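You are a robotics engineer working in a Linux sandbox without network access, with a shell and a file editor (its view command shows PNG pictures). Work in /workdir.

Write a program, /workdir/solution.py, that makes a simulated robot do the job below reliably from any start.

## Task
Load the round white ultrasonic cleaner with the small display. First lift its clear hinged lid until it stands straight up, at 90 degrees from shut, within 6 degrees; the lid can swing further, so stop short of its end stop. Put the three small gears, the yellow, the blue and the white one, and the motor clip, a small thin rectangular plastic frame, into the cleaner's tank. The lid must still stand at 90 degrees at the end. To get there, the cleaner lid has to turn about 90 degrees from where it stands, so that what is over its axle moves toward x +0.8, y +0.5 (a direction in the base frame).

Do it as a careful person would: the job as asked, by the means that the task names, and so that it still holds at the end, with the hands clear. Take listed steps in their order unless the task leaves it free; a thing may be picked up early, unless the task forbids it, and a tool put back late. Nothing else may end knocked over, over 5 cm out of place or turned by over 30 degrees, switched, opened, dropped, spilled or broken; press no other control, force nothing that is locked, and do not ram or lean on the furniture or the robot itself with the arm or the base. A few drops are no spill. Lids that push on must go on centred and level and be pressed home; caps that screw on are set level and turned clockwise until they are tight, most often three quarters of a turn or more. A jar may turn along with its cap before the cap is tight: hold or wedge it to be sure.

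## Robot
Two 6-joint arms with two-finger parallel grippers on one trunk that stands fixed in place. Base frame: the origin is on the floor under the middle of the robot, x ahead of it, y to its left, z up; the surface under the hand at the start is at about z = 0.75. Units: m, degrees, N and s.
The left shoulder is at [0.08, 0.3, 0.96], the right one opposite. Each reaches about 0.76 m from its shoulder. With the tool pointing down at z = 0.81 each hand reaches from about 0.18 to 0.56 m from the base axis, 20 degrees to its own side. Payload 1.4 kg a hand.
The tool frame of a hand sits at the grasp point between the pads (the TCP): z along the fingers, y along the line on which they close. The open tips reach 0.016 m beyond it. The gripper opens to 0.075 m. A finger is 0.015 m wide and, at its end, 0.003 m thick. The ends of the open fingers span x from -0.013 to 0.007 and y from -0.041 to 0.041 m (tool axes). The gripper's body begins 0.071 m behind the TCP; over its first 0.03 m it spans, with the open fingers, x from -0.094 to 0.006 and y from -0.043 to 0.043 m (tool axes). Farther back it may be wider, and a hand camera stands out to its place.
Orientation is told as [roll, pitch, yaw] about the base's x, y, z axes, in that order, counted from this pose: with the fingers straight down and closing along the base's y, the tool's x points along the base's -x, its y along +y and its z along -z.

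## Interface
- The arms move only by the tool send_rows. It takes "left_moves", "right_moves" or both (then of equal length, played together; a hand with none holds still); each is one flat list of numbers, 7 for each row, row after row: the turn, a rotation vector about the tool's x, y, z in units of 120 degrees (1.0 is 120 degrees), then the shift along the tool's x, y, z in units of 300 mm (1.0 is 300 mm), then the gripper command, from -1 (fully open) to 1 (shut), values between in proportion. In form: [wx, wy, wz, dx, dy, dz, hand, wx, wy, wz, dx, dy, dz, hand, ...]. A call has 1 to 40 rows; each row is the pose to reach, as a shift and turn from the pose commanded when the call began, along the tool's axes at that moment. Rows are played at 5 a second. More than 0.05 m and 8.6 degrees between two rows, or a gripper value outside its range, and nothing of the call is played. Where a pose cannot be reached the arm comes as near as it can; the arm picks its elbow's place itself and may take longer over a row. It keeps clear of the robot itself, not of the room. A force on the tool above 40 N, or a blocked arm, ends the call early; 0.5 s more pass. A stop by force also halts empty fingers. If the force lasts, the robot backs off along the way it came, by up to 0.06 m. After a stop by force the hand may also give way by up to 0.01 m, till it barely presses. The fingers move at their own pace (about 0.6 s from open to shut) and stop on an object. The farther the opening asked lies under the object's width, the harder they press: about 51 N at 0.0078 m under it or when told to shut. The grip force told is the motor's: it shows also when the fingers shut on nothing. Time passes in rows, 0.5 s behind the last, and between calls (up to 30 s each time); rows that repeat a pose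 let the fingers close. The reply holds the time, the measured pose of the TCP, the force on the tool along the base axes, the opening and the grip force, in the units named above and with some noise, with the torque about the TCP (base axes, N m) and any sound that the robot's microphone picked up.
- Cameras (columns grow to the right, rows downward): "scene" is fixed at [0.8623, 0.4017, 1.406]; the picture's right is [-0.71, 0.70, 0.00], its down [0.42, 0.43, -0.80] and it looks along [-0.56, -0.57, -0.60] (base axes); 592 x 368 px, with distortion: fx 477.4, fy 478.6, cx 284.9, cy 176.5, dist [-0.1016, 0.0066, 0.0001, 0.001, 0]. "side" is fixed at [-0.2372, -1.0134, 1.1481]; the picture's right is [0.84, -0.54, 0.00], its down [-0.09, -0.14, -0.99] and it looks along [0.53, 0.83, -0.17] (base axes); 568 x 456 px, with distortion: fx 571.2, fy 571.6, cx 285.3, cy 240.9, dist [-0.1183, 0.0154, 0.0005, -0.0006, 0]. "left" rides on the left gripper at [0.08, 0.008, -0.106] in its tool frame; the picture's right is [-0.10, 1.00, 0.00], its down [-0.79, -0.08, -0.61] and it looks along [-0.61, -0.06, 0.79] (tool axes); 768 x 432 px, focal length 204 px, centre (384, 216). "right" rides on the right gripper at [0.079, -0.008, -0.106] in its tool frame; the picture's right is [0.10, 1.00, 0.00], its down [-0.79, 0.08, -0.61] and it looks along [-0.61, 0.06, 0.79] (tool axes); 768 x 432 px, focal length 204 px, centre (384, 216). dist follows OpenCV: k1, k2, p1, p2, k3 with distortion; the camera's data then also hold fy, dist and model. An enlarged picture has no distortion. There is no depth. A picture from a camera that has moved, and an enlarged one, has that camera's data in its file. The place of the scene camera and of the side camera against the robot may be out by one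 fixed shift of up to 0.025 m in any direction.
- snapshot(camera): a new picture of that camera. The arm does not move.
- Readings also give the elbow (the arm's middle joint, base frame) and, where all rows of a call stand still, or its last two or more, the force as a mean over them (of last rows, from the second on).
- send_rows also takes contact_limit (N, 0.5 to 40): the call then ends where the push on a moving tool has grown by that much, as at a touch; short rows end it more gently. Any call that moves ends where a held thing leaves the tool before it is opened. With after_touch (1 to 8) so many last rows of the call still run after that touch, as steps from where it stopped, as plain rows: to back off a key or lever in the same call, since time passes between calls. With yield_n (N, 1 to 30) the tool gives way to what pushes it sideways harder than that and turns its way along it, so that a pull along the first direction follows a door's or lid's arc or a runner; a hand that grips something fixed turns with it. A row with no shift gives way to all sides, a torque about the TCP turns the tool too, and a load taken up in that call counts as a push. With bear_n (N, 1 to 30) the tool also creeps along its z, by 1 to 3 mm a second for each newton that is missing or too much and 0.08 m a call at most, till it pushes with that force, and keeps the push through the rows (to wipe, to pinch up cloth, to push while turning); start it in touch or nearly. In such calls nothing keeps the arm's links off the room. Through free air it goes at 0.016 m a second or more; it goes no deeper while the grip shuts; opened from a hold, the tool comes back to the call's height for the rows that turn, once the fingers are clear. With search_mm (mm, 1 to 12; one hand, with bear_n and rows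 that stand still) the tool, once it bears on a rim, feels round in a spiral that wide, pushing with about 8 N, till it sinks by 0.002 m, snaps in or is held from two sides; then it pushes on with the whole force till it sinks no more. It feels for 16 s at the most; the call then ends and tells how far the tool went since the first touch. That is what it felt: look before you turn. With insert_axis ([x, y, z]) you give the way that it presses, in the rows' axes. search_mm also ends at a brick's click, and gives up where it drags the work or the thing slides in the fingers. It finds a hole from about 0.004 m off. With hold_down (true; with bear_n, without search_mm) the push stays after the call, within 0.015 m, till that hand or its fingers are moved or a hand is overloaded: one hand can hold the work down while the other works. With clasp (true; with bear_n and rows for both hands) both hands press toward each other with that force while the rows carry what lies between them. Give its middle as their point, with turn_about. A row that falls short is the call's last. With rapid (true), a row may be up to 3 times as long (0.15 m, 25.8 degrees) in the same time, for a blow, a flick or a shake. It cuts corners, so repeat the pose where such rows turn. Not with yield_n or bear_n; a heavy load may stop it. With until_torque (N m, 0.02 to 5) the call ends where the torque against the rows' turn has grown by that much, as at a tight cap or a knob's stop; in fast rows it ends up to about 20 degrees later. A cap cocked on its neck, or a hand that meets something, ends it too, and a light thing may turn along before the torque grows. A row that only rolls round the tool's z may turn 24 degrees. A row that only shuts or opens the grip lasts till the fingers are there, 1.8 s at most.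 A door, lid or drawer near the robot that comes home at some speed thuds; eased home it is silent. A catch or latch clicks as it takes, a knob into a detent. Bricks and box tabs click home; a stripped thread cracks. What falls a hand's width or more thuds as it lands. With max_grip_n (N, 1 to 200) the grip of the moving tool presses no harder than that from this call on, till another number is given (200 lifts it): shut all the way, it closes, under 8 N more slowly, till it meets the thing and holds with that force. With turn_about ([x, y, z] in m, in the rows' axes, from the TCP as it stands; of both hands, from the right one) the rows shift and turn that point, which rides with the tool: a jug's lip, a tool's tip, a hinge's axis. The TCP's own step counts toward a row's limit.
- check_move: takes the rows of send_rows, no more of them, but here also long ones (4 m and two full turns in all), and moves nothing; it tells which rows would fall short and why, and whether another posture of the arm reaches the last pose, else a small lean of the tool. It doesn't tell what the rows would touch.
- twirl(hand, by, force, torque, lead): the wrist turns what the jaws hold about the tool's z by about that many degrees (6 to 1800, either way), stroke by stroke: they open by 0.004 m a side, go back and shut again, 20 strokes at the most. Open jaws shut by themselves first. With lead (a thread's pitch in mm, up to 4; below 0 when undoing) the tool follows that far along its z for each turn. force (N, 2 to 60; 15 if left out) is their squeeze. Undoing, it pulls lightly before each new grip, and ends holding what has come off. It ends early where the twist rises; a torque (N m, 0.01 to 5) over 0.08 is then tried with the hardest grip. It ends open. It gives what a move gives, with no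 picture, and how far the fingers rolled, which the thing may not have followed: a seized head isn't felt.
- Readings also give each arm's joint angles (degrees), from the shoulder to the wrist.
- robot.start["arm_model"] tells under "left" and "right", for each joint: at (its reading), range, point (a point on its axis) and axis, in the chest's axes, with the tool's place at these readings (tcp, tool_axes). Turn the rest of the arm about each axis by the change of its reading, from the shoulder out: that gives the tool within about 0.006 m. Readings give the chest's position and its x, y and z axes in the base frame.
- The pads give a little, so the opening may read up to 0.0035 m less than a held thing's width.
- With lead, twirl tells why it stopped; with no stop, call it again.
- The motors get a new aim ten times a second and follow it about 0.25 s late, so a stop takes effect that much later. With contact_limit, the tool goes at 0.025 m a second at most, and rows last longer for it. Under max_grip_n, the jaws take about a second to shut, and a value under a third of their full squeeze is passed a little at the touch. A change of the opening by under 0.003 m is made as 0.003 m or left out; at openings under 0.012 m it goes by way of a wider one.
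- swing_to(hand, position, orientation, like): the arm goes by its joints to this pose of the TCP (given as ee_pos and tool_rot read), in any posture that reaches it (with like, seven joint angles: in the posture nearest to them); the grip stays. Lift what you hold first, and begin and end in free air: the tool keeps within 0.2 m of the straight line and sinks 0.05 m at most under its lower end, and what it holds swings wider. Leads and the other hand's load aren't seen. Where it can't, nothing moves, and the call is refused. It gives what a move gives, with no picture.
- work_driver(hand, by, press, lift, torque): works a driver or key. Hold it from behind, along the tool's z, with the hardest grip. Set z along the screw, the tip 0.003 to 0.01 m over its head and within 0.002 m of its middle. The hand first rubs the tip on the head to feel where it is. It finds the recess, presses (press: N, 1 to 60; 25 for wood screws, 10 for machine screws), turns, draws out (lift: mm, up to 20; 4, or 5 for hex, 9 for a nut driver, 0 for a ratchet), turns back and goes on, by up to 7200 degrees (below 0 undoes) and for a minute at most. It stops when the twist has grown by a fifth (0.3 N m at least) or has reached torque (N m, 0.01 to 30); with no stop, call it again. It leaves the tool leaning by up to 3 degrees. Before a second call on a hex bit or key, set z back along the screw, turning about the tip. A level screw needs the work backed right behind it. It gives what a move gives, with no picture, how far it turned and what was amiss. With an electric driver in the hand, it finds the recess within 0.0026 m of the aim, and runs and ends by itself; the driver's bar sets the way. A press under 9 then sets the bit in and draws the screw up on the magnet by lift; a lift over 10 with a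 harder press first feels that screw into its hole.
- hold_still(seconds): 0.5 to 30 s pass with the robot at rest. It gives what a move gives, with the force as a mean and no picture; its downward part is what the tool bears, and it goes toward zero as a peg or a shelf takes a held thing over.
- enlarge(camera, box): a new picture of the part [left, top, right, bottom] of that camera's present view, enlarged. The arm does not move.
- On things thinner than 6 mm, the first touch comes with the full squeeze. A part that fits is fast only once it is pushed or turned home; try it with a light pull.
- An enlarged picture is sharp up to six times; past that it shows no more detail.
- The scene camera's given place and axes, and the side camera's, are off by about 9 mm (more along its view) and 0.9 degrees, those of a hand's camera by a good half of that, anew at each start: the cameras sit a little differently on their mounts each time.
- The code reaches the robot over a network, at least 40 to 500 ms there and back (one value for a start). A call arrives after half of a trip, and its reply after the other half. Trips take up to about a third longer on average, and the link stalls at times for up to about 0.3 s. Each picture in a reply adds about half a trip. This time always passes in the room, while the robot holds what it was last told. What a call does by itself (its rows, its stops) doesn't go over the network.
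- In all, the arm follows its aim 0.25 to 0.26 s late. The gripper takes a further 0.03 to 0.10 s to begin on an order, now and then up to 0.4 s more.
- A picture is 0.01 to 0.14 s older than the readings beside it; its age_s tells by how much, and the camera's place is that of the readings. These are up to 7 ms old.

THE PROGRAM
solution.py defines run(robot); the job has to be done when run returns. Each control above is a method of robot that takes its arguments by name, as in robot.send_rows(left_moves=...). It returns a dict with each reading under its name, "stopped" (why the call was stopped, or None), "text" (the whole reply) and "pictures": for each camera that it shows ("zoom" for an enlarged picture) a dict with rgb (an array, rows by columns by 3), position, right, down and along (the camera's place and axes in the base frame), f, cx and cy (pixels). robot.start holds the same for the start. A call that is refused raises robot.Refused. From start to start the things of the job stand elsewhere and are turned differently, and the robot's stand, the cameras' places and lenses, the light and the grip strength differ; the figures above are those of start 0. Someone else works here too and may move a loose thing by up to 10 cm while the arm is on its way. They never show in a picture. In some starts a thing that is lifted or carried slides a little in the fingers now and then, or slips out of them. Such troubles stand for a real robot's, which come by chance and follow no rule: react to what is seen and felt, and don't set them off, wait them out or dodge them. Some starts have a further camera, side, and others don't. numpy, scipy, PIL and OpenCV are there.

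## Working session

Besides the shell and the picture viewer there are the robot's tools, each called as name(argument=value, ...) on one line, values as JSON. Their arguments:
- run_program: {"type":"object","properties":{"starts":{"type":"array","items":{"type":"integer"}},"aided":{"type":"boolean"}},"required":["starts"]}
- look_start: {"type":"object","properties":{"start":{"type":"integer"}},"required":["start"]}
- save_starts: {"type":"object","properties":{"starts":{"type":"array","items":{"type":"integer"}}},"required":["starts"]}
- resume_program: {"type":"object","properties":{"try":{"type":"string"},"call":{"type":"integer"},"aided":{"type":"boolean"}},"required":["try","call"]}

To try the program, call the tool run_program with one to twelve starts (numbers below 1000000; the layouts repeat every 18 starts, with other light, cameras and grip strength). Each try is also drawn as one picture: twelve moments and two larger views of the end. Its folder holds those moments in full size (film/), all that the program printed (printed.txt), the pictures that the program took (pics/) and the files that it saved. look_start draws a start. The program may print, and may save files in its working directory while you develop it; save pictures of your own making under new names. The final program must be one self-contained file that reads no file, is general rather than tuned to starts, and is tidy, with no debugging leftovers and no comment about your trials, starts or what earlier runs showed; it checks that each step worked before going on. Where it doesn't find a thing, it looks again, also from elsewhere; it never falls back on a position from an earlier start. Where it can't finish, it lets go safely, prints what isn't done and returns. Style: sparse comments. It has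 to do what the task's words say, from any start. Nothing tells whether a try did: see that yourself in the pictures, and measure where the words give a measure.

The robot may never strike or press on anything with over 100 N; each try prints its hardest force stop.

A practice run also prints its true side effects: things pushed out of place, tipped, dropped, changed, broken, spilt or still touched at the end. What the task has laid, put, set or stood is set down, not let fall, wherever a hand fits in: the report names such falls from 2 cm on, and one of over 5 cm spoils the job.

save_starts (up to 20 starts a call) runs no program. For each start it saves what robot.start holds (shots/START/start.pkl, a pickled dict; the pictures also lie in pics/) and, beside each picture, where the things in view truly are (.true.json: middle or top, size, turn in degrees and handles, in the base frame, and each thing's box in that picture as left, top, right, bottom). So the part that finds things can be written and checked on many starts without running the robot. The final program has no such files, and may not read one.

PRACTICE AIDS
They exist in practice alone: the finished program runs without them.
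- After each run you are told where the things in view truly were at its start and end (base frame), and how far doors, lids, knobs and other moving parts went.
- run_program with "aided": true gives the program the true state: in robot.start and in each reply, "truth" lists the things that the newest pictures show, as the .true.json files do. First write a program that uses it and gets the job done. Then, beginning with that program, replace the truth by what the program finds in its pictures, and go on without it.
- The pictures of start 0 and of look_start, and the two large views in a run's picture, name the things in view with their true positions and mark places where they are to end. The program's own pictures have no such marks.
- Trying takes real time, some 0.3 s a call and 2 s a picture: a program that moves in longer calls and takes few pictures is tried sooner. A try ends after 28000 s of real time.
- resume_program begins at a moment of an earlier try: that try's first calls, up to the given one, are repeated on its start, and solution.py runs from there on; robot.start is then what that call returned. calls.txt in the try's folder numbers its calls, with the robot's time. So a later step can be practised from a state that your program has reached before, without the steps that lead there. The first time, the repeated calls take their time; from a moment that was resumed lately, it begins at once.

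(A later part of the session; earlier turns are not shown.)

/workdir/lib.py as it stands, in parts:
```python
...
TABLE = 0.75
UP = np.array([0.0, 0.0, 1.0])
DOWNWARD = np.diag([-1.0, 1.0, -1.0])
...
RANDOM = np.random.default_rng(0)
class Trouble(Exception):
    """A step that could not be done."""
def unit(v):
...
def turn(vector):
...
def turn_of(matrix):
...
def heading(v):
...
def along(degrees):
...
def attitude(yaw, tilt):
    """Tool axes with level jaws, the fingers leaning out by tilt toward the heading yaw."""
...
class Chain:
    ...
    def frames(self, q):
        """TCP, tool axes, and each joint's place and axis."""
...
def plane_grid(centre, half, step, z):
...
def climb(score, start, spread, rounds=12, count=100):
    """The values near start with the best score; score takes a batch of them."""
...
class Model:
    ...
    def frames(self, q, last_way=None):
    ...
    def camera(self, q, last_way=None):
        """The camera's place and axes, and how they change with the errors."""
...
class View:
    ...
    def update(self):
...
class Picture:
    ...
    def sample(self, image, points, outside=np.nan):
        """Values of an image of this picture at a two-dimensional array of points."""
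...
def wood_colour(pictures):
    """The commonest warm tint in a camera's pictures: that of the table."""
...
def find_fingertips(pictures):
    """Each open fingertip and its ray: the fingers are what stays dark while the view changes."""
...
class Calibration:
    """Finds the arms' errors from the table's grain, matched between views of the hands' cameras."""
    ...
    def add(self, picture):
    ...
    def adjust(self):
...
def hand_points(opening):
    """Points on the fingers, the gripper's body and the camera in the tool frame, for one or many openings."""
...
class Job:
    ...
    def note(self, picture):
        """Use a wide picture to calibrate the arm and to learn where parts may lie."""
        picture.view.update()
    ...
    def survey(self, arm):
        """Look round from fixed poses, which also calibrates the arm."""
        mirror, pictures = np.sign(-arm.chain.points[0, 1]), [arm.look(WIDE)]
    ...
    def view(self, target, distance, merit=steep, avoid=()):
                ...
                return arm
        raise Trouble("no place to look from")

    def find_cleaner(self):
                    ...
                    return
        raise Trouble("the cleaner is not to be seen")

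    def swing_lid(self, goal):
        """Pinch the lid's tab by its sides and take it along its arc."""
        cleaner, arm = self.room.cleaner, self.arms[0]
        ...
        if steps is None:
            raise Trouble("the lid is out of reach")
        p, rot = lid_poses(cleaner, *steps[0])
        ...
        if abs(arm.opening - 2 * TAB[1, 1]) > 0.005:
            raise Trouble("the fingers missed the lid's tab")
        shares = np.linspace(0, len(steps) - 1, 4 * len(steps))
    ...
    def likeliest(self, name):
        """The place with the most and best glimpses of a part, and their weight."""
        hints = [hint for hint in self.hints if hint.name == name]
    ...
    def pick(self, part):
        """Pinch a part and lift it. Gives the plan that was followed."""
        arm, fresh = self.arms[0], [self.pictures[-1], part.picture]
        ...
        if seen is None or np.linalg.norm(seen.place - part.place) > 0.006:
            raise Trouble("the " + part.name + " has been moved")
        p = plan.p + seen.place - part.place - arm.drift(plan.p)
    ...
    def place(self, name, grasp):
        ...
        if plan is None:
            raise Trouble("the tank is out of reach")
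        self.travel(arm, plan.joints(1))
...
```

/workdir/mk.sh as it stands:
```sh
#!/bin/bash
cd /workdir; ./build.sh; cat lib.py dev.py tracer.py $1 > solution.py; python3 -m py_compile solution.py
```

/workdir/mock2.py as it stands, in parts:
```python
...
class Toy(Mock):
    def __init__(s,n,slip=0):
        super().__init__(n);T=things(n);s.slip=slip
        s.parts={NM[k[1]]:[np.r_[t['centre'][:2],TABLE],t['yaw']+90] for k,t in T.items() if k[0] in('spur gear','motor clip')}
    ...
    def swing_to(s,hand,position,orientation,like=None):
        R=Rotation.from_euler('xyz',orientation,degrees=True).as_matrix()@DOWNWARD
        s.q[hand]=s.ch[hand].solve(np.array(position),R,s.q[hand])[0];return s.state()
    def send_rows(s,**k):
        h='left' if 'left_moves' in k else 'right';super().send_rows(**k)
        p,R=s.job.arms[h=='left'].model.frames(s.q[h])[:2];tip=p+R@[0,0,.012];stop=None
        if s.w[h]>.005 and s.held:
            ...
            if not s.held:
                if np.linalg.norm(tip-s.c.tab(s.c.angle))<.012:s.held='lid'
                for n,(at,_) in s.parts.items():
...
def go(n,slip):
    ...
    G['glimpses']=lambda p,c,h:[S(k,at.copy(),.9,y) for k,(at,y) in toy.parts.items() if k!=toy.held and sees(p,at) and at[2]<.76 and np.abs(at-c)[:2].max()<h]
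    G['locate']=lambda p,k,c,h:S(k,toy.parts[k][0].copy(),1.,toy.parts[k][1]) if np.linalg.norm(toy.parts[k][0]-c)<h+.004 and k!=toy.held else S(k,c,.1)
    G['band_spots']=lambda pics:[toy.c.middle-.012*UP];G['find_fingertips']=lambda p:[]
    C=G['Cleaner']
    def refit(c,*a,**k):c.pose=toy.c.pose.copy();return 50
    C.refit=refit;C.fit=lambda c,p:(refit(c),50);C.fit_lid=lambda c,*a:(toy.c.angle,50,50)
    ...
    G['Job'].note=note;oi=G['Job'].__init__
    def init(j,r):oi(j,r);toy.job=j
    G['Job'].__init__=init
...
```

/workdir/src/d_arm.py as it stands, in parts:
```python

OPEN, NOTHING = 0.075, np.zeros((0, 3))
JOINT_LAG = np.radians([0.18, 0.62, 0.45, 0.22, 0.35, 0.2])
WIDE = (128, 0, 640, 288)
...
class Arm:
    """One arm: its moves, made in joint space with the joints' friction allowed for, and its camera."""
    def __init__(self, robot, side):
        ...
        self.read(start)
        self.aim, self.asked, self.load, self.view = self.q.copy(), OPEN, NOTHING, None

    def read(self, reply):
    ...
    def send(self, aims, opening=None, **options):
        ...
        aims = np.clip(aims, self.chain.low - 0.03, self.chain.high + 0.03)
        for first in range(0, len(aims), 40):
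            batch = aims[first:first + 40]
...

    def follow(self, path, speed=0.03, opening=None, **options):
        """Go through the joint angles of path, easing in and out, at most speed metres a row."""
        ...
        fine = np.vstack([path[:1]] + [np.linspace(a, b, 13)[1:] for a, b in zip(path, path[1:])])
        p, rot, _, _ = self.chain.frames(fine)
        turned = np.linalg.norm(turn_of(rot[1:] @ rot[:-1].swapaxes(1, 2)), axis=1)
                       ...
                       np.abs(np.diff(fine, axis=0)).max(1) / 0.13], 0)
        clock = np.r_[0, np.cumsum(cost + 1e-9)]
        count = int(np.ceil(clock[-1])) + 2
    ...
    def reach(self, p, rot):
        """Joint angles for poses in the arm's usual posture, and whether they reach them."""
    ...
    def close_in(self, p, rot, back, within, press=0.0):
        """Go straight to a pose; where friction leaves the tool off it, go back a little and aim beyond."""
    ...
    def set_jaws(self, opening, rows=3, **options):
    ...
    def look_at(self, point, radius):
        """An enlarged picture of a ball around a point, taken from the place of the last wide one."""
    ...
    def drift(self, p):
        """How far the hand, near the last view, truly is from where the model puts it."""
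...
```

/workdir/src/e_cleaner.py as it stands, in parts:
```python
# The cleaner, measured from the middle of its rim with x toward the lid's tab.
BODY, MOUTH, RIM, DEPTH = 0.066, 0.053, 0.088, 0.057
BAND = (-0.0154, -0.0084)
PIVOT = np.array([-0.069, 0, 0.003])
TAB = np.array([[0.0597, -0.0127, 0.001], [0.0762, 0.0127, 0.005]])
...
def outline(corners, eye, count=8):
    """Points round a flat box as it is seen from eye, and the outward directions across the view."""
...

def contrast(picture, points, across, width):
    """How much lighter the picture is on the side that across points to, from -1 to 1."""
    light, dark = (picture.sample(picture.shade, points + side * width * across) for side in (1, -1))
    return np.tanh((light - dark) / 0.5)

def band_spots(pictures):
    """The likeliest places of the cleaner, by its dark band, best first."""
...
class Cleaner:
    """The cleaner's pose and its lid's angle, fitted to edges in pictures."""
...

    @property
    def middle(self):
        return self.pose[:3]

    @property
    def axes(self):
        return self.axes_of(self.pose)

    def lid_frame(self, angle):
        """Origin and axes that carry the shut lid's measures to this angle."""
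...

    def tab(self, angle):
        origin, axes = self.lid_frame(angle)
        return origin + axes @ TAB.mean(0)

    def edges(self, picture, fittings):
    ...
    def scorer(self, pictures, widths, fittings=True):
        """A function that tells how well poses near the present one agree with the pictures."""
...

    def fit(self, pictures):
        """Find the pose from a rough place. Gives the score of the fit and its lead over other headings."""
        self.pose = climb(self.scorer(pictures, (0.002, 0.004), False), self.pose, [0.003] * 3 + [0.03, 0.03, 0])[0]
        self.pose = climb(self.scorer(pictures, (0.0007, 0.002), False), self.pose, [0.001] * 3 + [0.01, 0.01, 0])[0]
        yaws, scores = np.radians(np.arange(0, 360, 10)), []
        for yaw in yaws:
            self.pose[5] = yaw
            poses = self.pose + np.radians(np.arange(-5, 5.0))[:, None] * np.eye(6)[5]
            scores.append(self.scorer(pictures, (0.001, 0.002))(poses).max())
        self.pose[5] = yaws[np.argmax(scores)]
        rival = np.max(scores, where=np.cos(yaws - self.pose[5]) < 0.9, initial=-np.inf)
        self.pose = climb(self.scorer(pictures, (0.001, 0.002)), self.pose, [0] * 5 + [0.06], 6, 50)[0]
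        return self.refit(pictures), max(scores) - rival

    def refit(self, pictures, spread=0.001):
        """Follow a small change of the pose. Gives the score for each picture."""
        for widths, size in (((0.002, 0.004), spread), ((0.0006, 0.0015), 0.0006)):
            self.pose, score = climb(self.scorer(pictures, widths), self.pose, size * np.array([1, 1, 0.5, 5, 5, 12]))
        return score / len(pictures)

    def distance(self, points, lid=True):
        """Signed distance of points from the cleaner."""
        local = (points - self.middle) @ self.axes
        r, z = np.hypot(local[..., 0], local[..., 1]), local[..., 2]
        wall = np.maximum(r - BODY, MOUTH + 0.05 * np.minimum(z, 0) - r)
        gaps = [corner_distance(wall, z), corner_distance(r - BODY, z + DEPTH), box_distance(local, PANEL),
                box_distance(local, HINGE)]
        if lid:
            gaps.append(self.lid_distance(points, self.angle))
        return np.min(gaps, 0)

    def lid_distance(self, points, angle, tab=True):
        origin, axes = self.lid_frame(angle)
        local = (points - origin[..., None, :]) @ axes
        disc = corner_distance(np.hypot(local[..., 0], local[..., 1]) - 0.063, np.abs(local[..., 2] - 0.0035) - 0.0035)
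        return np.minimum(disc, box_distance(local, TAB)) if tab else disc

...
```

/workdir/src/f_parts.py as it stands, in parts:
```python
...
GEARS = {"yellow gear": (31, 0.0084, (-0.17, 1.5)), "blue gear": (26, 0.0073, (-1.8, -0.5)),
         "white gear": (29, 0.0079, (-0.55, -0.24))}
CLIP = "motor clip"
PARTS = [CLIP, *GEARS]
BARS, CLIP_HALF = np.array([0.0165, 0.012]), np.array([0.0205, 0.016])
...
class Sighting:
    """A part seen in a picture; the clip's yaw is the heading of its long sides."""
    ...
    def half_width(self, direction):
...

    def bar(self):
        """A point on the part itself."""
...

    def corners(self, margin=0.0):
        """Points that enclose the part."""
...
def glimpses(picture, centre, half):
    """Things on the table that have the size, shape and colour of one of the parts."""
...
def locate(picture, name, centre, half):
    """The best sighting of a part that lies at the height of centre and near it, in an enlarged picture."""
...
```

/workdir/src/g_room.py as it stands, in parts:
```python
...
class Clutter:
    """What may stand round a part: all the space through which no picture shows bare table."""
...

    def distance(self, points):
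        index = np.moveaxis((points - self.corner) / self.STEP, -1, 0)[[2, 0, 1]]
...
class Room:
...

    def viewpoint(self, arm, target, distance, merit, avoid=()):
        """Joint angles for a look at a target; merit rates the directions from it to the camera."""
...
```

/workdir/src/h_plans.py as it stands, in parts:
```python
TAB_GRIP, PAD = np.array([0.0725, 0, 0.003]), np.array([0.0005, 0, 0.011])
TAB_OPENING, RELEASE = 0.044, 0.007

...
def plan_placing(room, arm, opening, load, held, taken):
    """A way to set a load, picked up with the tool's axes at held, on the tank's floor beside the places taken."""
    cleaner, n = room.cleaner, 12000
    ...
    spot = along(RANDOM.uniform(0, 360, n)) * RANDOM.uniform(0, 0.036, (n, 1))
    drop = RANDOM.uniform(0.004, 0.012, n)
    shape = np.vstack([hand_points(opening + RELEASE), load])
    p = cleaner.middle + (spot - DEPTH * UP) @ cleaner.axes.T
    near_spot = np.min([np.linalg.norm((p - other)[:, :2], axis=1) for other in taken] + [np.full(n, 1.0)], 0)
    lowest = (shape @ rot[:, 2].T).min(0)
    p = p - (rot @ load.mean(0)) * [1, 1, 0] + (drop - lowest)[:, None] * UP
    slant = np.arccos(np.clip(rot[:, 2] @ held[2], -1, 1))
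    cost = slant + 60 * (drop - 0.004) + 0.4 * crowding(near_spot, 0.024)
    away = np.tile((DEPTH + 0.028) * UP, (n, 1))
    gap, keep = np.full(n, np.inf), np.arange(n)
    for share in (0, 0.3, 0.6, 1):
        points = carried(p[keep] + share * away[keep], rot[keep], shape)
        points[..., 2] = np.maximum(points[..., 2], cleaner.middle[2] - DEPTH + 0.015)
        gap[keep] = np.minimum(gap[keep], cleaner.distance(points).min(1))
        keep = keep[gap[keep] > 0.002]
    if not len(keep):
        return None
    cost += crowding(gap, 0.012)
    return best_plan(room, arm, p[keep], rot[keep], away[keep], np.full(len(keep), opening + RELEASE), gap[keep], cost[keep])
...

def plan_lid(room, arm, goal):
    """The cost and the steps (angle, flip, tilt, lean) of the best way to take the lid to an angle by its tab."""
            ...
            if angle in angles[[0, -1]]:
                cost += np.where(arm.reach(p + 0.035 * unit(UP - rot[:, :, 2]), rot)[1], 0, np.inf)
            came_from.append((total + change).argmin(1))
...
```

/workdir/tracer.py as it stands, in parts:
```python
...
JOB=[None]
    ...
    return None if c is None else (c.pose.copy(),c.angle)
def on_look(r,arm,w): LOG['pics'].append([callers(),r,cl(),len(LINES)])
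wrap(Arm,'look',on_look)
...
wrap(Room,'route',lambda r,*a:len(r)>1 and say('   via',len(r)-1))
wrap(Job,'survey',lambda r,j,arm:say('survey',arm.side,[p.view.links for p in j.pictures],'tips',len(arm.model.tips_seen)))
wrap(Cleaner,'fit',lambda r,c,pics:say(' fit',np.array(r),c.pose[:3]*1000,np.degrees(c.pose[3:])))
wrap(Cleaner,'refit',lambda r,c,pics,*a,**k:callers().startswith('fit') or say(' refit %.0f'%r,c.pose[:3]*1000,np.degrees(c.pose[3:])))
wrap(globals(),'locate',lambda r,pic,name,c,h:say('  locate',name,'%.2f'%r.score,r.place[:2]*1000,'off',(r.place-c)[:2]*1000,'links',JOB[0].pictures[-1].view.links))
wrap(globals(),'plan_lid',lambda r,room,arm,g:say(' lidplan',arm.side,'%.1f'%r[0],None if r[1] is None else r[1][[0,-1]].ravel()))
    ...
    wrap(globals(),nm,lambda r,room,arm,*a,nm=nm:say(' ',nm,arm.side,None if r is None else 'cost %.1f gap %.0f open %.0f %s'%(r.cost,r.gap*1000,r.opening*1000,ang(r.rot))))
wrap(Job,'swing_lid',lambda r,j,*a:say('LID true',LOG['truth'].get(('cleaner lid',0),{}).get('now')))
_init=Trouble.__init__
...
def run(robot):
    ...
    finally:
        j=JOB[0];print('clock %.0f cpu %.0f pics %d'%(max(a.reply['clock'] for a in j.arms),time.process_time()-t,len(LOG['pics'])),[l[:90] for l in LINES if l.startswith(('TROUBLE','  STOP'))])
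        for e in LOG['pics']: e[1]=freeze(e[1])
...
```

```bash
cd /workdir
python3 - <<'E'
s=open('src/e_cleaner.py').read()
a=s.index('    def fit(self');b=s.index('    def distance(self')
s=s[:a]+'''    def fit(self, pictures):
        """Find the pose from a rough place. Gives the score for each picture."""
        for widths, size in (((0.002, 0.004), 0.003), ((0.0007, 0.002), 0.001), ((0.0006, 0.0015), 0.0005)):
            self.pose = climb(self.scorer(pictures, widths, False), self.pose, size * np.array([1, 1, 1, 10, 10, 0]))[0]
        yaws, scores = np.radians(np.arange(0, 360, 10)), []
        for yaw in yaws:
            self.pose[5] = yaw
            poses = self.pose + np.radians(np.arange(-5, 5.0))[:, None] * np.eye(6)[5]
            scores.append(self.scorer(pictures, (0.001, 0.002))(poses).max())
        self.pose[5] = yaws[np.argmax(scores)]
        self.pose, score = climb(self.scorer(pictures, (0.0008, 0.002)), self.pose, [0] * 5 + [0.06], 8, 50)
        return score / len(pictures)

    def shift_seen(self, picture):
        """How far off its place a picture shows the cleaner, or None if it is not there."""
        score = self.scorer([picture], (0.0008, 0.002))

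        def plausible(poses):
            return score(poses) - ((poses - self.pose) ** 2).sum(1) / 0.0025 ** 2
        pose, total = climb(plausible, self.pose, [0.003] * 3 + [0] * 3, 14, 200)
        return (pose - self.pose)[:3] if total > 4 else None

    def lid_scores(self, picture, shift):
        """How well a picture shows the lid's faint rim and its tab at each of the lid's angles."""
        ring, scores = along(np.arange(-142.5, 143, 3)), []
        for origin, axes in zip(*self.lid_frame(LID_ANGLES)):
            eye = (picture.view.place - shift - origin) @ axes
            rim = ring * LID + PIVOT[2] * UP
            points, across = outline(TAB, eye)
            points, across = np.vstack([rim, points]), np.vstack([unit(np.cross(np.cross(UP, ring), rim - eye)), across])
            seen = contrast(picture, (shift + origin + points @ axes.T)[None], across @ axes.T, 0.002, 0.15)
            arcs = np.abs(np.nan_to_num(seen).reshape(-1, 8).mean(1))
            scores.append(arcs[:-4].sum() + 2 * arcs[-4:].sum())
        return np.array(scores)

'''+s[b:]
s=s.replace('''def contrast(picture, points, across, width):''','''def contrast(picture, points, across, width, full=0.5):''').replace("np.tanh((light - dark) / 0.5)","np.tanh((light - dark) / full)")
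s=s.replace("BODY, MOUTH, RIM, DEPTH = 0.066, 0.053, 0.088, 0.057","BODY, MOUTH, LID, RIM, DEPTH = 0.066, 0.053, 0.063, 0.088, 0.057\nLID_ANGLES = np.arange(0, 108, 0.5)")
s=s.replace("local[..., 1]) - 0.063,","local[..., 1]) - LID,")
s=s.replace('''    def tab(self, angle):
        origin, axes = self.lid_frame(angle)
        return origin + axes @ TAB.mean(0)
''','''    @property
    def floor(self):
        return self.middle - DEPTH * self.axes[:, 2]

    def angle_of(self, point):
        """The angle at which the lid's plane passes through a point."""
        x, _, z = (point - self.middle) @ self.axes - PIVOT
        return np.degrees(np.arctan2(z, x))
''')
open('src/e_cleaner.py','w').write(s)

s=open('src/d_arm.py').read()
a=s.index('        for first in range(0, len(aims), 40):');b=s.index('    def follow(')
s=s[:a]+'''        aims = np.vstack([self.aim, aims])
        pieces = 1 + self.strides(aims, 0.046, 0.14).astype(int)
        aims = np.vstack([np.linspace(a, b, n + 1)[1:] for a, b, n in zip(aims, aims[1:], pieces)])
        for batch in np.split(aims, range(40, len(aims), 40)):
            p0, rot0, _, _ = self.chain.frames(self.aim)
            p, rot, _, _ = self.chain.frames(batch)
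            rows = np.c_[np.degrees(turn_of(rot0.T @ rot)) / 120, (p - p0) @ rot0 / 0.3, np.full(len(p), grip)]
            self.read(self.robot.send_rows(**{self.side + "_moves": rows.ravel().tolist()}, **options))
            self.aim = batch[-1]
            if self.reply["stopped"]:
                self.aim, self.in_step = self.q.copy(), False
                raise Trouble("the arm was stopped: " + self.reply["stopped"])
            if len(self.load) and self.opening < EMPTY:
                raise Trouble("the fingers have lost their hold")

    def strides(self, path, shift, swing):
        """The steps of a path in units of a shift or a swing of the tool, whichever gives more."""
        p, rot, _, _ = self.chain.frames(path)
        turned = np.linalg.norm(turn_of(rot[1:] @ rot[:-1].swapaxes(1, 2)), axis=1)
        return np.maximum(np.linalg.norm(np.diff(p, axis=0), axis=1) / shift, turned / swing)

    def regain_step(self):
        """After a stop the commanded pose is unknown: command the present one anew."""
        aim = self.q.copy()
        p, rot, _, _ = self.chain.frames(aim)
        angles = Rotation.from_matrix(rot @ DOWNWARD).as_euler("xyz", degrees=True)
        self.read(self.robot.swing_to(hand=self.side, position=p.tolist(), orientation=angles.tolist(),
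                                      like=list(self.reply[self.side + "_joint angles"])))
        self.aim, self.in_step = aim, True

'''+s[b:]
a=s.index('        p, rot, _, _ = self.chain.frames(fine)');b=s.index('        clock = np.r_[0')
s=s[:a]+'''        cost = np.maximum(self.strides(fine, speed, min(0.115, 9 * speed)), np.abs(np.diff(fine, axis=0)).max(1) / 0.13)
'''+s[b:]
s=s.replace("OPEN, NOTHING = 0.075, np.zeros((0, 3))","OPEN, EMPTY, NOTHING = 0.075, 0.002, np.zeros((0, 3))")
s=s.replace("        self.aim, self.asked, self.load, self.view = self.q.copy(), OPEN, NOTHING, None\n","        self.aim, self.asked, self.load = self.q.copy(), OPEN, NOTHING\n        self.view = self.way_out = None\n")
open('src/d_arm.py','w').write(s)

s=open('src/g_room.py').read()
a=s.index('    def viewpoint(')
s=s[:a]+'''    def viewpoint(self, arm, target, radius, distance, merit, avoid):
        """The score and the joint angles of the best look at a ball; merit rates directions from it to the camera."""
        n = 1500
        rot = attitude(heading(target - arm.chain.points[0]), RANDOM.uniform(-10, 75, n))
        rot = rot @ turn(RANDOM.normal(0, 0.25, (n, 1)) * [1, 0, 0]) @ turn(RANDOM.uniform(-1.9, 1.9, (n, 1)) * UP)
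        ranges = distance * RANDOM.uniform(0.95, 1.5, n)
        rays = unit(np.c_[RANDOM.uniform(-0.45, np.maximum(0.14 - radius / ranges, -0.4)), RANDOM.uniform(-0.35, 0.35, n),
                          np.ones(n)])
        p = target - (rot @ (arm.model.camera_place + rays * ranges[:, None])[..., None])[..., 0]
        toward = -(rot @ rays[..., None])[..., 0]
        q, good = arm.reach(p, rot)
        scores = merit(toward) - ranges / distance - 0.15 * np.abs(q - arm.q).max(1) - 0.6 * np.abs(rot[:, 2, 1])
        for eye in avoid:
            scores -= 2 * np.maximum(0, 0.6 - np.linalg.norm(toward - unit(eye - target), axis=1))
        if self.cleaner and np.linalg.norm((target - self.cleaner.middle)[:2]) > BODY:
            sight = target + toward[:, None] * np.linspace(0.02, 0.15, 10)[:, None]
            scores -= 2 * (self.cleaner.distance(sight).min(1) < 0.005)
        if good.any():
            good[good] = self.gap(arm, q[good]) > 0.025
        scores[~good] = -np.inf
        return scores.max(), q[scores.argmax()]
'''
open('src/g_room.py','w').write(s)

s=open('src/h_plans.py').read()
s=s.replace('''    p = cleaner.middle + (spot - DEPTH * UP) @ cleaner.axes.T
    near_spot = np.min([np.linalg.norm((p - other)[:, :2], axis=1) for other in taken] + [np.full(n, 1.0)], 0)
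''','''    p = cleaner.floor + spot @ cleaner.axes.T
    overlap, size = np.zeros(n), np.linalg.norm(load - load.mean(0), axis=1).mean()
    for other in taken:
        apart = (p - other.place) * [1, 1, 0]
        overlap += np.maximum(0, size + other.half_width(unit(apart)) - np.linalg.norm(apart, axis=1))
    drop += 0.003 * (overlap > 0.004)
''')
s=s.replace("cost = slant + 60 * (drop - 0.004) + 0.4 * crowding(near_spot, 0.024)","cost = slant + 60 * drop + 50 * overlap - 20 * np.linalg.norm(spot, axis=1)")
s=s.replace("RANDOM.uniform(0.004, 0.012, n)","RANDOM.uniform(0.004, 0.01, n)")
s=s.replace("picked up with the tool's axes at held, on the tank's floor beside the places taken","picked up with the tool's axes at held, on the tank's floor beside the parts taken")
s=s.replace("cleaner.middle[2] - DEPTH + 0.015","cleaner.floor[2] + 0.015")
s=s.replace('''    if len(keep) < 4''','''    if not len(keep)''')
s=s.replace('''        keep = keep[gap[keep] > 0.002]
    if not len(keep):
        return None
''','''        keep = keep[gap[keep] > 0.004]
        if not len(keep):
            return None
''')
s+='''

def free_spots(room, pictures):
    """Bare places on the table that both arms reach, best first."""
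    step = 0.005
    grid = plane_grid((0.5, 0), 0.3, step, TABLE)
    wood = np.array([p.sample(p.wood, grid) for p in pictures])
    bare = (wood > 0.9).sum(0) >= np.maximum(2, 0.3 * np.isfinite(wood).sum(0))
    bare &= np.linalg.norm((grid - room.cleaner.middle)[..., :2], axis=-1) > BODY + 0.02
    far = np.max([np.linalg.norm((grid - arm.chain.points[0])[..., :2], axis=-1) for arm in room.arms], 0)
    space = step * ndimage.distance_transform_edt(bare)
    merit = np.minimum(space, 0.06) - 0.3 * np.maximum(far, 0.5)
    best = (merit == ndimage.maximum_filter(merit, 5)) & (space > 0.03)
    return grid[best][np.argsort(-merit[best])][:6]
'''
open('src/h_plans.py','w').write(s)
E
cat > src/i_job.py <<'E'


UPRIGHT = 90.0
# Poses of the right hand for a first look round: x, y, z, the tilt away from the arm's base, and the roll.
ROUND = [(0.33, -0.30, 0.93, 0, 0), (0.30, -0.17, 0.95, 0, -8), (0.35, -0.03, 0.94, 5, -33), (0.40, -0.08, 0.92, 0, 47),
         (0.48, -0.16, 0.93, 12, -8), (0.58, -0.17, 0.905, 27, 55), (0.61, -0.24, 0.895, 30, 0), (0.40, -0.24, 0.90, 0, -60)]


def steep(toward):
    return 3 * (np.minimum(toward[:, 2], 0.93) - 0.93)


class Scout:
    """Moves the cameras and keeps what they have seen."""

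    def __init__(self, robot):
        self.arms = [Arm(robot, side) for side in ("right", "left")]
        self.room = Room(self.arms)
        self.calibration = Calibration([arm.model for arm in self.arms])
        self.pictures, self.hints, self.doubts, self.last_seen = [], [], [], {}

    def travel(self, arm, goal, opening=None):
        for other in self.arms:
            if other is not arm:
                self.park(other)
        arm.follow(self.room.route(arm, goal), 0.03 if len(arm.load) else 0.04, opening)

    def park(self, arm):
        if np.abs(arm.q - arm.chain.home).max() > 0.1:
            arm.follow(self.room.route(arm, arm.chain.home), 0.04)

    def note(self, picture):
        """Use a wide picture to calibrate the arm and to learn where parts may lie."""
        picture.view.update()
        self.calibration.add(picture)
        self.pictures.append(picture)
        self.hints += glimpses(picture, picture.view.place + 0.2 * picture.view.axes[:, 2], 0.25)

    def look(self, arm):
        picture = arm.look(WIDE)
        self.note(picture)
        arm.view = picture.view
        return picture

    def survey(self, arm):
        """Look round from fixed poses, which also calibrates the arm."""
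        if arm.view:
            return
        mirror, pictures = np.sign(-arm.chain.points[0, 1]), [arm.look(WIDE)]
        for x, y, z, tilt, roll in ROUND:
            p = np.array([x, mirror * y, z])
            rot = attitude(heading(p - arm.chain.points[0]), tilt) @ turn(np.radians(-mirror * roll) * UP)
            q, reached = arm.reach(p, rot)
            if reached and self.room.gap(arm, q) > 0.02:
                self.travel(arm, q, OPEN)
                pictures.append(arm.look(WIDE))
        arm.model.wood, arm.model.tips_seen = wood_colour(pictures), find_fingertips(pictures)
        self.calibration.adjust()
        for picture in pictures:
            self.note(picture)
        arm.view = pictures[-1].view

    def view(self, target, radius, distance, merit=steep, avoid=()):
        """Bring a camera to where it sees a ball well, and take a wide picture. Gives the arm."""
        offers = [(*self.room.viewpoint(arm, target, radius, distance, merit, avoid), arm) for arm in self.arms[:1]]
        if offers[0][0] < -2.8:
            score, q = self.room.viewpoint(self.arms[1], target, radius, distance, merit, avoid)
            offers.append((score - 1, q, self.arms[1]))
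        score, q, arm = max(offers, key=lambda offer: offer[0])
        if not np.isfinite(score):
            raise Trouble("no place to look from")
        self.survey(arm)
        self.travel(arm, q)
        self.look(arm)
        return arm

    def find_cleaner(self):
        for arm in self.arms:
            self.survey(arm)
            for spot in band_spots(self.pictures):
                cleaner = Cleaner(spot)
                if cleaner.fit(self.pictures) < 4:
                    continue
                self.room.cleaner, close = cleaner, []
                for _ in range(2):
                    eyes = [picture.view.place for picture in close]
                    viewer = self.view(spot, 0.1, 0.24, lambda toward: -3 * np.abs(toward[:, 2] - 0.82), eyes)
                    close.append(viewer.look_at(spot, 0.1))
                cleaner.fit(self.pictures + close)
                if any(cleaner.shift_seen(picture) is not None for picture in close):
                    return
        raise Trouble("the cleaner is not to be seen")

    def cleaner_shift(self, arm):
        """What to add to a place at the cleaner to get the hand there, from a new look."""
        cleaner = self.room.cleaner
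        shift = cleaner.shift_seen(self.look(arm))
        if shift is None:
            raise Trouble("the cleaner is not where it was")
        return shift - arm.drift(cleaner.middle)

    def measure_lid(self):
        """Measure the lid's angle against the cleaner's body, from the side."""
        cleaner, eyes, scores = self.room.cleaner, [], np.zeros(len(LID_ANGLES))
        target, outward = cleaner.middle + cleaner.axes @ [-0.03, 0, 0.05], cleaner.axes[:, 0]

        def sideways(toward):
            return 1.5 * (toward[:, 2] - 0.6) - 3 * np.abs(np.abs(toward @ outward) - 0.4)
        for _ in range(3):
            picture = self.view(target, 0.11, 0.26, sideways, eyes).look_at(target, 0.12)
            eyes.append(picture.view.place)
            shift = cleaner.shift_seen(picture)
            if shift is not None:
                scores += cleaner.lid_scores(picture, shift)
        self.lid_seen = LID_ANGLES[scores.argmax()]

    def likeliest(self, name):
        """The place with the most and best glimpses of a part, and their weight."""
        hints = [hint for hint in self.hints if hint.name == name]
        if not hints:
            return None, 0
        places, weights = np.array([hint.place for hint in hints]), np.array([hint.score for hint in hints]) ** 6
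        support = (np.linalg.norm(places[:, None] - places, axis=-1) < 0.008) * weights
        total = support.sum(1) * [0.1 ** len(self.looks_in_vain(name, place)) for place in places]
        return np.average(places, 0, support[total.argmax()]), total.max()

    def looks_in_vain(self, name, spot):
        return [eye for part, place, eye in self.doubts if part == name and np.linalg.norm(place - spot) < 0.015]

    def forget(self, spot):
        self.hints = [hint for hint in self.hints if np.linalg.norm(hint.place - spot) > 0.012]

    def confirm(self, arm, name, spot):
        """The part, if an enlarged picture shows it near a spot on the table."""
        picture = arm.look_at(spot, 0.04)
        part = locate(picture, name, spot, 0.015)
        shape = max([g.score for g in glimpses(picture, part.place, 0.03)
                     if g.name == name and np.linalg.norm(g.place - part.place) < 0.005], default=0)
        if part.score + shape > (1.35 if name == CLIP else 1.0):
            part.picture, self.last_seen[name] = picture, part.place
            return part
        if picture.sample(picture.wood, plane_grid(spot, 0.014, 0.001, TABLE)).mean() > 0.93:
            self.forget(spot)
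        else:
            self.doubts.append((name, spot, picture.view.place))
        return None

    def find(self, name):
        """Look at likely places, and from new standpoints, till the part is confirmed on the table."""
        centre = self.last_seen.get(name, self.room.cleaner.middle) * [1, 1, 0] + TABLE * UP
        places = [np.array([x, y, TABLE]) for x in (0.3, 0.45, 0.6, 0.72) for y in (-0.35, -0.2, -0.05, 0.1)]
        places = [centre] + sorted(places, key=lambda place: np.linalg.norm(place - centre))
        for _ in range(28):
            spot, weight = self.likeliest(name)
            if weight < 0.08 and places:
                self.view(places.pop(0), 0.12, 0.24)
            elif weight > 0.004:
                part = self.confirm(self.view(spot, 0.04, 0.18, steep, self.looks_in_vain(name, spot)), name, spot)
                if part:
                    return part
        raise Trouble("the " + name + " is not to be seen")

    def find_in_tank(self, names):
        """Those of the named parts that are seen in the tank."""
        floor, eyes, found = self.room.cleaner.floor, [], {}
        while len(eyes) < 2 and len(found) < len(names):
            picture = self.view(floor, 0.05, 0.22, lambda toward: 6 * (toward[:, 2] - 1), eyes).look_at(floor, 0.055)
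            eyes.append(picture.view.place)
            for name in names:
                part = locate(picture, name, floor, 0.042)
                if part.score > (0.6 if name == CLIP else 0.45):
                    found[name] = part
        return found


class Job:
    """The steps of the job, each checked and tried again where it fails."""

    def __init__(self, robot):
        self.scout = Scout(robot)
        self.arms, self.room, self.loaded = self.scout.arms, self.scout.room, {}

    def approach(self, plan, opening=None):
        self.scout.travel(plan.arm, plan.joints(1), opening)
        plan.arm.way_out = plan

    def withdraw(self, arm):
        """Go back up the line that the hand came down."""
        plan = arm.way_out
        if not len(arm.load) and arm.asked < plan.opening:
            arm.set_jaws(plan.opening, 4)
        arm.go(plan.p + plan.away, plan.rot, 0.02)
        arm.way_out = None

    def swing_lid(self, arm, steps):
        """Pinch the lid's tab by its sides and take it along its arc."""
        cleaner = self.room.cleaner
        plan = tab_plan(arm, *lid_poses(cleaner, *steps[0]))
        self.approach(plan, TAB_OPENING)
        shift = self.scout.cleaner_shift(arm)
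        arm.close_in(plan.p + shift, plan.rot, 0.5 * plan.away, [0.002, 0.003, 0.002])
        arm.set_jaws(0, 7, max_grip_n=5)
        if abs(arm.opening - 2 * TAB[1, 1]) > 0.005:
            raise Trouble("the fingers missed the lid's tab")

        def pinch_angle():
            p, rot = arm.pose()
            return cleaner.angle_of(p + rot @ PAD - shift)
        offset = pinch_angle() - cleaner.angle
        shares = np.linspace(0, len(steps) - 1, 4 * len(steps))[1:]
        fine = np.stack([np.interp(shares, np.arange(len(steps)), column) for column in steps.T], 1)
        p, rot = map(np.array, zip(*(lid_poses(cleaner, *step) for step in fine + [offset, 0, 0, 0])))
        try:
            arm.follow(arm.reach(p + shift, rot)[0], 0.008)
            short = UPRIGHT - (pinch_angle() - offset)
            if abs(short) > 1:
                arm.go(lid_poses(cleaner, *fine[-1] + [offset + 0.7 * short, 0, 0, 0])[0] + shift, rot[-1], 0.008)
        finally:
            cleaner.angle, arm.way_out = pinch_angle() - offset, tab_plan(arm, *arm.pose())
        self.withdraw(arm)

    def open_lid(self):
        arm = self.arms[0]
        steps = plan_lid(self.room, arm, UPRIGHT)[1]
        if steps is None:
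            raise Trouble("the lid is out of reach")
        self.swing_lid(arm, steps)
        self.scout.measure_lid()

    def choose_grasp(self, part):
        """The best grasp, if need be after more looks at what stands round the part."""
        fresh = [self.scout.pictures[-1], part.picture]
        for looks_left in (2, 1, 0):
            clutter, plans = Clutter(part, self.scout.pictures, fresh, self.room.cleaner), []
            for arm in self.arms:
                plans += filter(None, [plan_grasp(self.room, arm, part, clutter)])
                if plans and plans[0].gap > 0.001:
                    break
            plan = max(plans, key=lambda plan: plan.gap, default=None)
            if plan is None or plan.gap > (0.004 if looks_left else -0.004):
                break
            if looks_left:
                arm = self.scout.view(part.place, 0.04, 0.18, steep, [picture.view.place for picture in fresh[::2]])
                seen = self.scout.confirm(arm, part.name, part.place)
                fresh += [self.scout.pictures[-1], seen.picture] if seen else []
        if plan is None or plan.gap < -0.004:
            raise Trouble("the " + part.name + " is out of reach")
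        return plan

    def pick(self, part):
        """Pinch a part and lift it. Gives the plan that was followed."""
        plan = self.choose_grasp(part)
        arm = plan.arm
        self.scout.survey(arm)
        self.approach(plan, plan.opening)
        slant = np.degrees(np.arccos(-plan.rot[2, 2]))
        if slant < 40:
            arm.go(plan.p + np.interp(slant, [15, 45], [0.4, 1]) * plan.away, plan.rot, 0.025)
        self.scout.look(arm)
        seen = self.scout.confirm(arm, part.name, part.place)
        if seen is None or np.linalg.norm(seen.place - part.place) > 0.006:
            raise Trouble("the " + part.name + " has been moved")
        shift = seen.place - part.place - arm.drift(plan.p)
        arm.close_in(plan.p + shift, plan.rot, 0.2 * plan.away, [0.002, 0.003, 0.003], press=0.005)
        arm.set_jaws(0, 7, max_grip_n=12)
        if not EMPTY < arm.opening < 2 * part.half_width(plan.rot[:, 1]) + 0.004:
            raise Trouble("the fingers missed the " + part.name)
        arm.load = (part.corners() - plan.p) @ plan.rot
        self.scout.forget(part.place)
        self.withdraw(arm)
        return plan

    def set_down(self, plan, shift):
        """Lower the load along the plan's line and let it go. Gives the place where it then lies."""
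        arm = plan.arm
        arm.go(plan.p + shift + 0.3 * plan.away, plan.rot, 0.015)
        arm.close_in(plan.p + shift, plan.rot, 0.2 * plan.away, [0.005, 0.005, 0.005])
        place, arm.load = plan.p + plan.rot @ arm.load.mean(0), NOTHING
        self.withdraw(arm)
        return place

    def load(self, name):
        grasp = self.pick(self.scout.find(name))
        arm = grasp.arm
        plan = plan_placing(self.room, arm, arm.opening, arm.load, grasp.rot, self.loaded.values())
        if plan is None:
            raise Trouble("the tank is out of reach")
        self.approach(plan)
        place = self.set_down(plan, self.scout.cleaner_shift(arm))
        self.loaded[name] = self.scout.find_in_tank([name]).get(name, Sighting(name, place, 0))

    def recover(self):
        """Get the hands back into free air after a step has failed."""
        for arm in self.arms:
            if arm.opening < EMPTY:
                arm.load = NOTHING
            if arm.way_out:
                self.withdraw(arm)
            if not arm.in_step:
                arm.regain_step()

    def run(self):
        self.scout.find_cleaner()
        self.open_lid()
        for name in PARTS:
            for _ in range(3):
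                try:
                    self.load(name)
                    break
                except Trouble:
                    if len(self.arms[0].load):
                        self.scout.last_seen[name] = self.arms[0].pose()[0]
                    self.recover()
        self.scout.find_in_tank(PARTS)
        self.scout.measure_lid()
        self.scout.park(self.arms[0])


def run(robot):
    Job(robot).run()
E
python3 - <<'E'
s=open('/workdir/src/h_plans.py').read()
s=s.replace('''def plan_lid(''','''def tab_plan(arm, p, rot):
    return Plan(arm, p, rot, TAB_WAY * unit(UP - rot[:, 2]), TAB_OPENING, 0, 0)


def plan_lid(''').replace("p + 0.035 * unit","p + TAB_WAY * unit").replace("TAB_OPENING, RELEASE = 0.044, 0.007","TAB_OPENING, TAB_WAY, RELEASE = 0.044, 0.035, 0.007")
open('/workdir/src/h_plans.py','w').write(s)
s=open('/workdir/src/f_parts.py').read()
a=s.index('    def bar(self)');b=s.index('    def corners(')
s=s[:a]+s[b:]
s=s.replace("PARTS = [CLIP, *GEARS]","PARTS = [*GEARS, CLIP]")
open('/workdir/src/f_parts.py','w').write(s)
s=open('/workdir/tracer.py').read()
s=s.replace("wrap(Job,'survey',lambda r,j,arm:say(","wrap(Scout,'survey',lambda r,j,arm:j.pictures[-1].view is arm.view and LOG['pics'][-1][0].startswith('survey') and say(")
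a=s.index("wrap(Cleaner,'refit'");b=s.index("wrap(globals(),'locate'")
s=s[:a]+'''wrap(Cleaner,'shift_seen',lambda r,c,p:say('   shift',callers()[:12],None if r is None else r@c.axes*1000))
def on_lid(r,c,p,shift):
    k=r.argmax();say('   lidview %.1f score %.1f rival %.1f'%(LID_ANGLES[k],r[k],r[np.abs(LID_ANGLES-LID_ANGLES[k])>6].max()),(p.view.place-c.middle)@c.axes*100)
wrap(Cleaner,'lid_scores',on_lid)
'''+s[b:]
s=s.replace("JOB[0].pictures[-1]","JOB[0].scout.pictures[-1]")
s=s.replace("wrap(Job,'swing_lid',lambda r,j,*a:say('LID true',","wrap(Scout,'measure_lid',lambda r,j,*a:say('LID kin %.1f'%j.room.cleaner.angle,'seen',getattr(j,'lid_seen',None),'true',")
s=s.replace("l.startswith(('TROUBLE','  STOP'))","l.startswith(('TROUBLE','  STOP','LID'))")
s=s.replace("'links',JOB[0].scout.pictures[-1].view.links","'links',JOB[0].scout.pictures[-1].view.links,'el %.0f'%np.degrees(np.arcsin(unit(pic.view.place-c)[2])),'z%.0f'%(c[2]*1000)")
s=s.replace("LOG['pics'].append([callers(),r,cl(),len(LINES)])","LOG['pics'].append([callers(),r,cl(),len(LINES),dict(LOG['truth'])])")
s=s.replace("def on_look(r,arm,w): ","def on_look(r,arm,w): ")
s=s.replace("wrap(globals(),'locate',lambda r,pic,name,c,h:say('  locate',name,","wrap(globals(),'locate',lambda r,pic,name,c,h:say('  locate#%d'%(len(LOG['pics'])-1),name,")
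s=s.replace("say('   lidview %.1f score %.1f rival %.1f'%(","say('   lidview#%d %.1f score %.1f rival %.1f'%(len(LOG['pics'])-1,")
open('/workdir/tracer.py','w').write(s)
s=open('/workdir/mock2.py').read()
s=s.replace("s.c.tab(s.c.angle)","(lambda o,A:o+A@TAB_GRIP)(*s.c.lid_frame(s.c.angle))")
a=s.index("    def refit(c");b=s.index("    def init(j")
s=s[:a]+'''    def fit(c,*a,**k):c.pose=toy.c.pose.copy();return 50
    C.fit=fit;C.shift_seen=lambda c,p:np.zeros(3);C.lid_scores=lambda c,p,s:20*np.exp(-(LID_ANGLES-toy.c.angle)**2/9)
    oi=G['Job'].__init__
'''+s[b:]
s=s.replace("        h='left' if 'left_moves' in k else 'right';super().send_rows(**k)\n","""        h='left' if 'left_moves' in k else 'right';real=s.q[h].copy();s.q[h]=s.cmd.get(h,real);s.trail=[];super().send_rows(**k);s.cmd[h]=s.q[h]
        for q in s.trail: real=np.clip(real,q-JOINT_LAG,q+JOINT_LAG)
        s.q[h]=real
""").replace("s.slip=slip","s.slip=slip;s.cmd={}").replace("R,s.q[hand])[0];return","R,s.q[hand])[0];s.cmd[hand]=s.q[hand];return")
s=s.replace("np.linalg.norm(toy.parts[k][0]-c)<h+.004","np.linalg.norm(toy.parts[k][0]-c)<h+.006")
open('/workdir/mock2.py','w').write(s)
s=open('/workdir/mock.py').read()
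s=s.replace("s.t+=.2","s.t+=.2;getattr(s,'trail',[]).append(s.q[h])")
open('/workdir/mock.py','w').write(s)
E
./mk.sh; timeout 500 python3 mock2.py 1:1 2>&1 | tail -20; grep -v '^   go' /tmp/trace.txt | cut -c1-130 | head -40
```

```text
mock: slip yellow gear
mock: set yellow gear inside True drop 18
mock: set blue gear inside True drop 14
mock: set white gear inside True drop 16
mock: set motor clip inside True drop 24
clock 166 cpu 38 pics 61 ['LID kin 90.0 seen 90.5 true -0.0', '  STOP the held thing left the tool ', 'TROUBLE the arm was stopped: the held thing left the tool send<follow<go', 'LID kin 90.0 seen 90.5 true -0.0']
1 lid 90.3
survey right [0, 0, 0, 0, 0, 0, 0, 0, 0] tips 0
 fit 50 [448.7  80.3 838. ] [   0.     0.  -124.7]
survey right [0, 0, 0, 0, 0, 0, 0, 0, 0] tips 0
 fit 50 [448.7  80.3 838. ] [   0.     0.  -124.7]
   shift <genexpr><fi [0. 0. 0.]
 lidplan right 0.3 [ 0.  0. 40.  0. 90.  0. 45.  0.]
   shift cleaner_shif [0. 0. 0.]
   drift [0. 0. 0.] links 0
   jaws 0.0 -> 25.0 0 N
   jaws 44.0 -> 44.0 0 N
   shift measure_lid< [0. 0. 0.]
   lidview#15 90.5 score 19.9 rival 0.2 [ 6.6  5.7 29. ]
   shift measure_lid< [0. 0. 0.]
   lidview#17 90.5 score 19.9 rival 0.2 [ 7.6 -3.2 30.1]
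   shift measure_lid< [0. 0. 0.]
   lidview#19 90.5 score 19.9 rival 0.2 [  7.  -13.5  23.3]
LID kin 90.0 seen 90.5 true -0.0
  locate#21 yellow gear 1.00 [ 602. -134.] off [-0. -0.] links 0 el 70 z750
  plan_grasp right cost 0.3 gap 34 open 34 y17 t20 l0
  locate#23 yellow gear 1.00 [ 602. -134.] off [0. 0.] links 0 el 48 z750
   drift [0. 0. 0.] links 0
   jaws 0.0 -> 15.0 0 N
  STOP the held thing left the tool 
TROUBLE the arm was stopped: the held thing left the tool send<follow<go
   jaws 34.0 -> 34.0 0 N
  locate#26 yellow gear 1.00 [ 607.1 -118.5] off [0. 0.] links 0 el 73 z750
  plan_grasp right cost 0.4 gap 27 open 34 y18 t25 l0
  locate#28 yellow gear 1.00 [ 607.1 -118.5] off [0. 0.] links 0 el 46 z750
   drift [0. 0. 0.] links 0
   jaws 0.0 -> 15.0 0 N
  plan_placing right cost 0.3 gap 10 open 22 y-16 t27 l15
   shift cleaner_shif [0. 0. 0.]
   drift [0. 0. 0.] links 0
   jaws 22.0 -> 22.0 0 N
  locate#31 yellow gear 1.00 [464.2  99.8] off [15.5 19.6] links 0 el 84 z781
  locate#33 blue gear 1.00 [ 409. -153.] off [0. 0.] links 0 el 75 z750
  plan_grasp right cost 0.1 gap 59 open 32 y23 t10 l-0
  locate#35 blue gear 1.00 [ 409. -153.] off [0. 0.] links 0 el 55 z750
   drift [0. 0. 0.] links 0
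   jaws 0.0 -> 15.0 0 N
```

```bash
cd /workdir
python3 - <<'E'
s=open('src/h_plans.py').read()
s=s.replace("    drop += 0.003 * (overlap > 0.004)\n","")
s=s.replace("RANDOM.uniform(0.004, 0.01, n)","RANDOM.uniform(0.003, 0.008, n)")
s=s.replace('''    lowest = (shape @ rot[:, 2].T).min(0)
    p = p - (rot @ load.mean(0)) * [1, 1, 0] + (drop - lowest)[:, None] * UP
    slant = np.arccos(np.clip(rot[:, 2] @ held[2], -1, 1))
    cost = slant + 60 * drop + 50 * overlap - 20 * np.linalg.norm(spot, axis=1)
''','''    height = np.maximum(drop - (hand @ rot[:, 2].T).min(0), 0.001 - (load @ rot[:, 2].T).min(0))
    p = p - (rot @ load.mean(0)) * [1, 1, 0] + height[:, None] * UP
    fall, slant = height + rot[:, 2] @ load.mean(0), np.arccos(np.clip(rot[:, 2] @ held[2], -1, 1))
    cost = slant + 100 * fall + 50 * overlap - 20 * np.linalg.norm(spot, axis=1)
''')
s=s.replace("    shape = np.vstack([hand_points(opening + RELEASE), load])\n","    hand = hand_points(opening + RELEASE)\n")
s=s.replace("rot[keep], shape)","rot[keep], np.vstack([hand, load]))")
open('src/h_plans.py','w').write(s)
s=open('tracer.py').read()
s=s.replace("LOG['pics'][-1][0].startswith('survey') and","LOG['pics'][-1][0].startswith('survey') and not LINES[-1:]==['x'] and not any(l.startswith('survey '+arm.side) for l in LINES) and")
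open('tracer.py','w').write(s)
E
./mk.sh; timeout 500 python3 mock2.py 2 2>&1 | tail -6
```

```text
mock: set yellow gear inside True drop 12
mock: set blue gear inside True drop 14
mock: set white gear inside True drop 15
mock: set motor clip inside True drop 18
clock 152 cpu 39 pics 56 ['LID kin 90.1 seen 90.5 true -0.0', 'LID kin 90.1 seen 90.5 true -0.0']
2 lid 90.4
```

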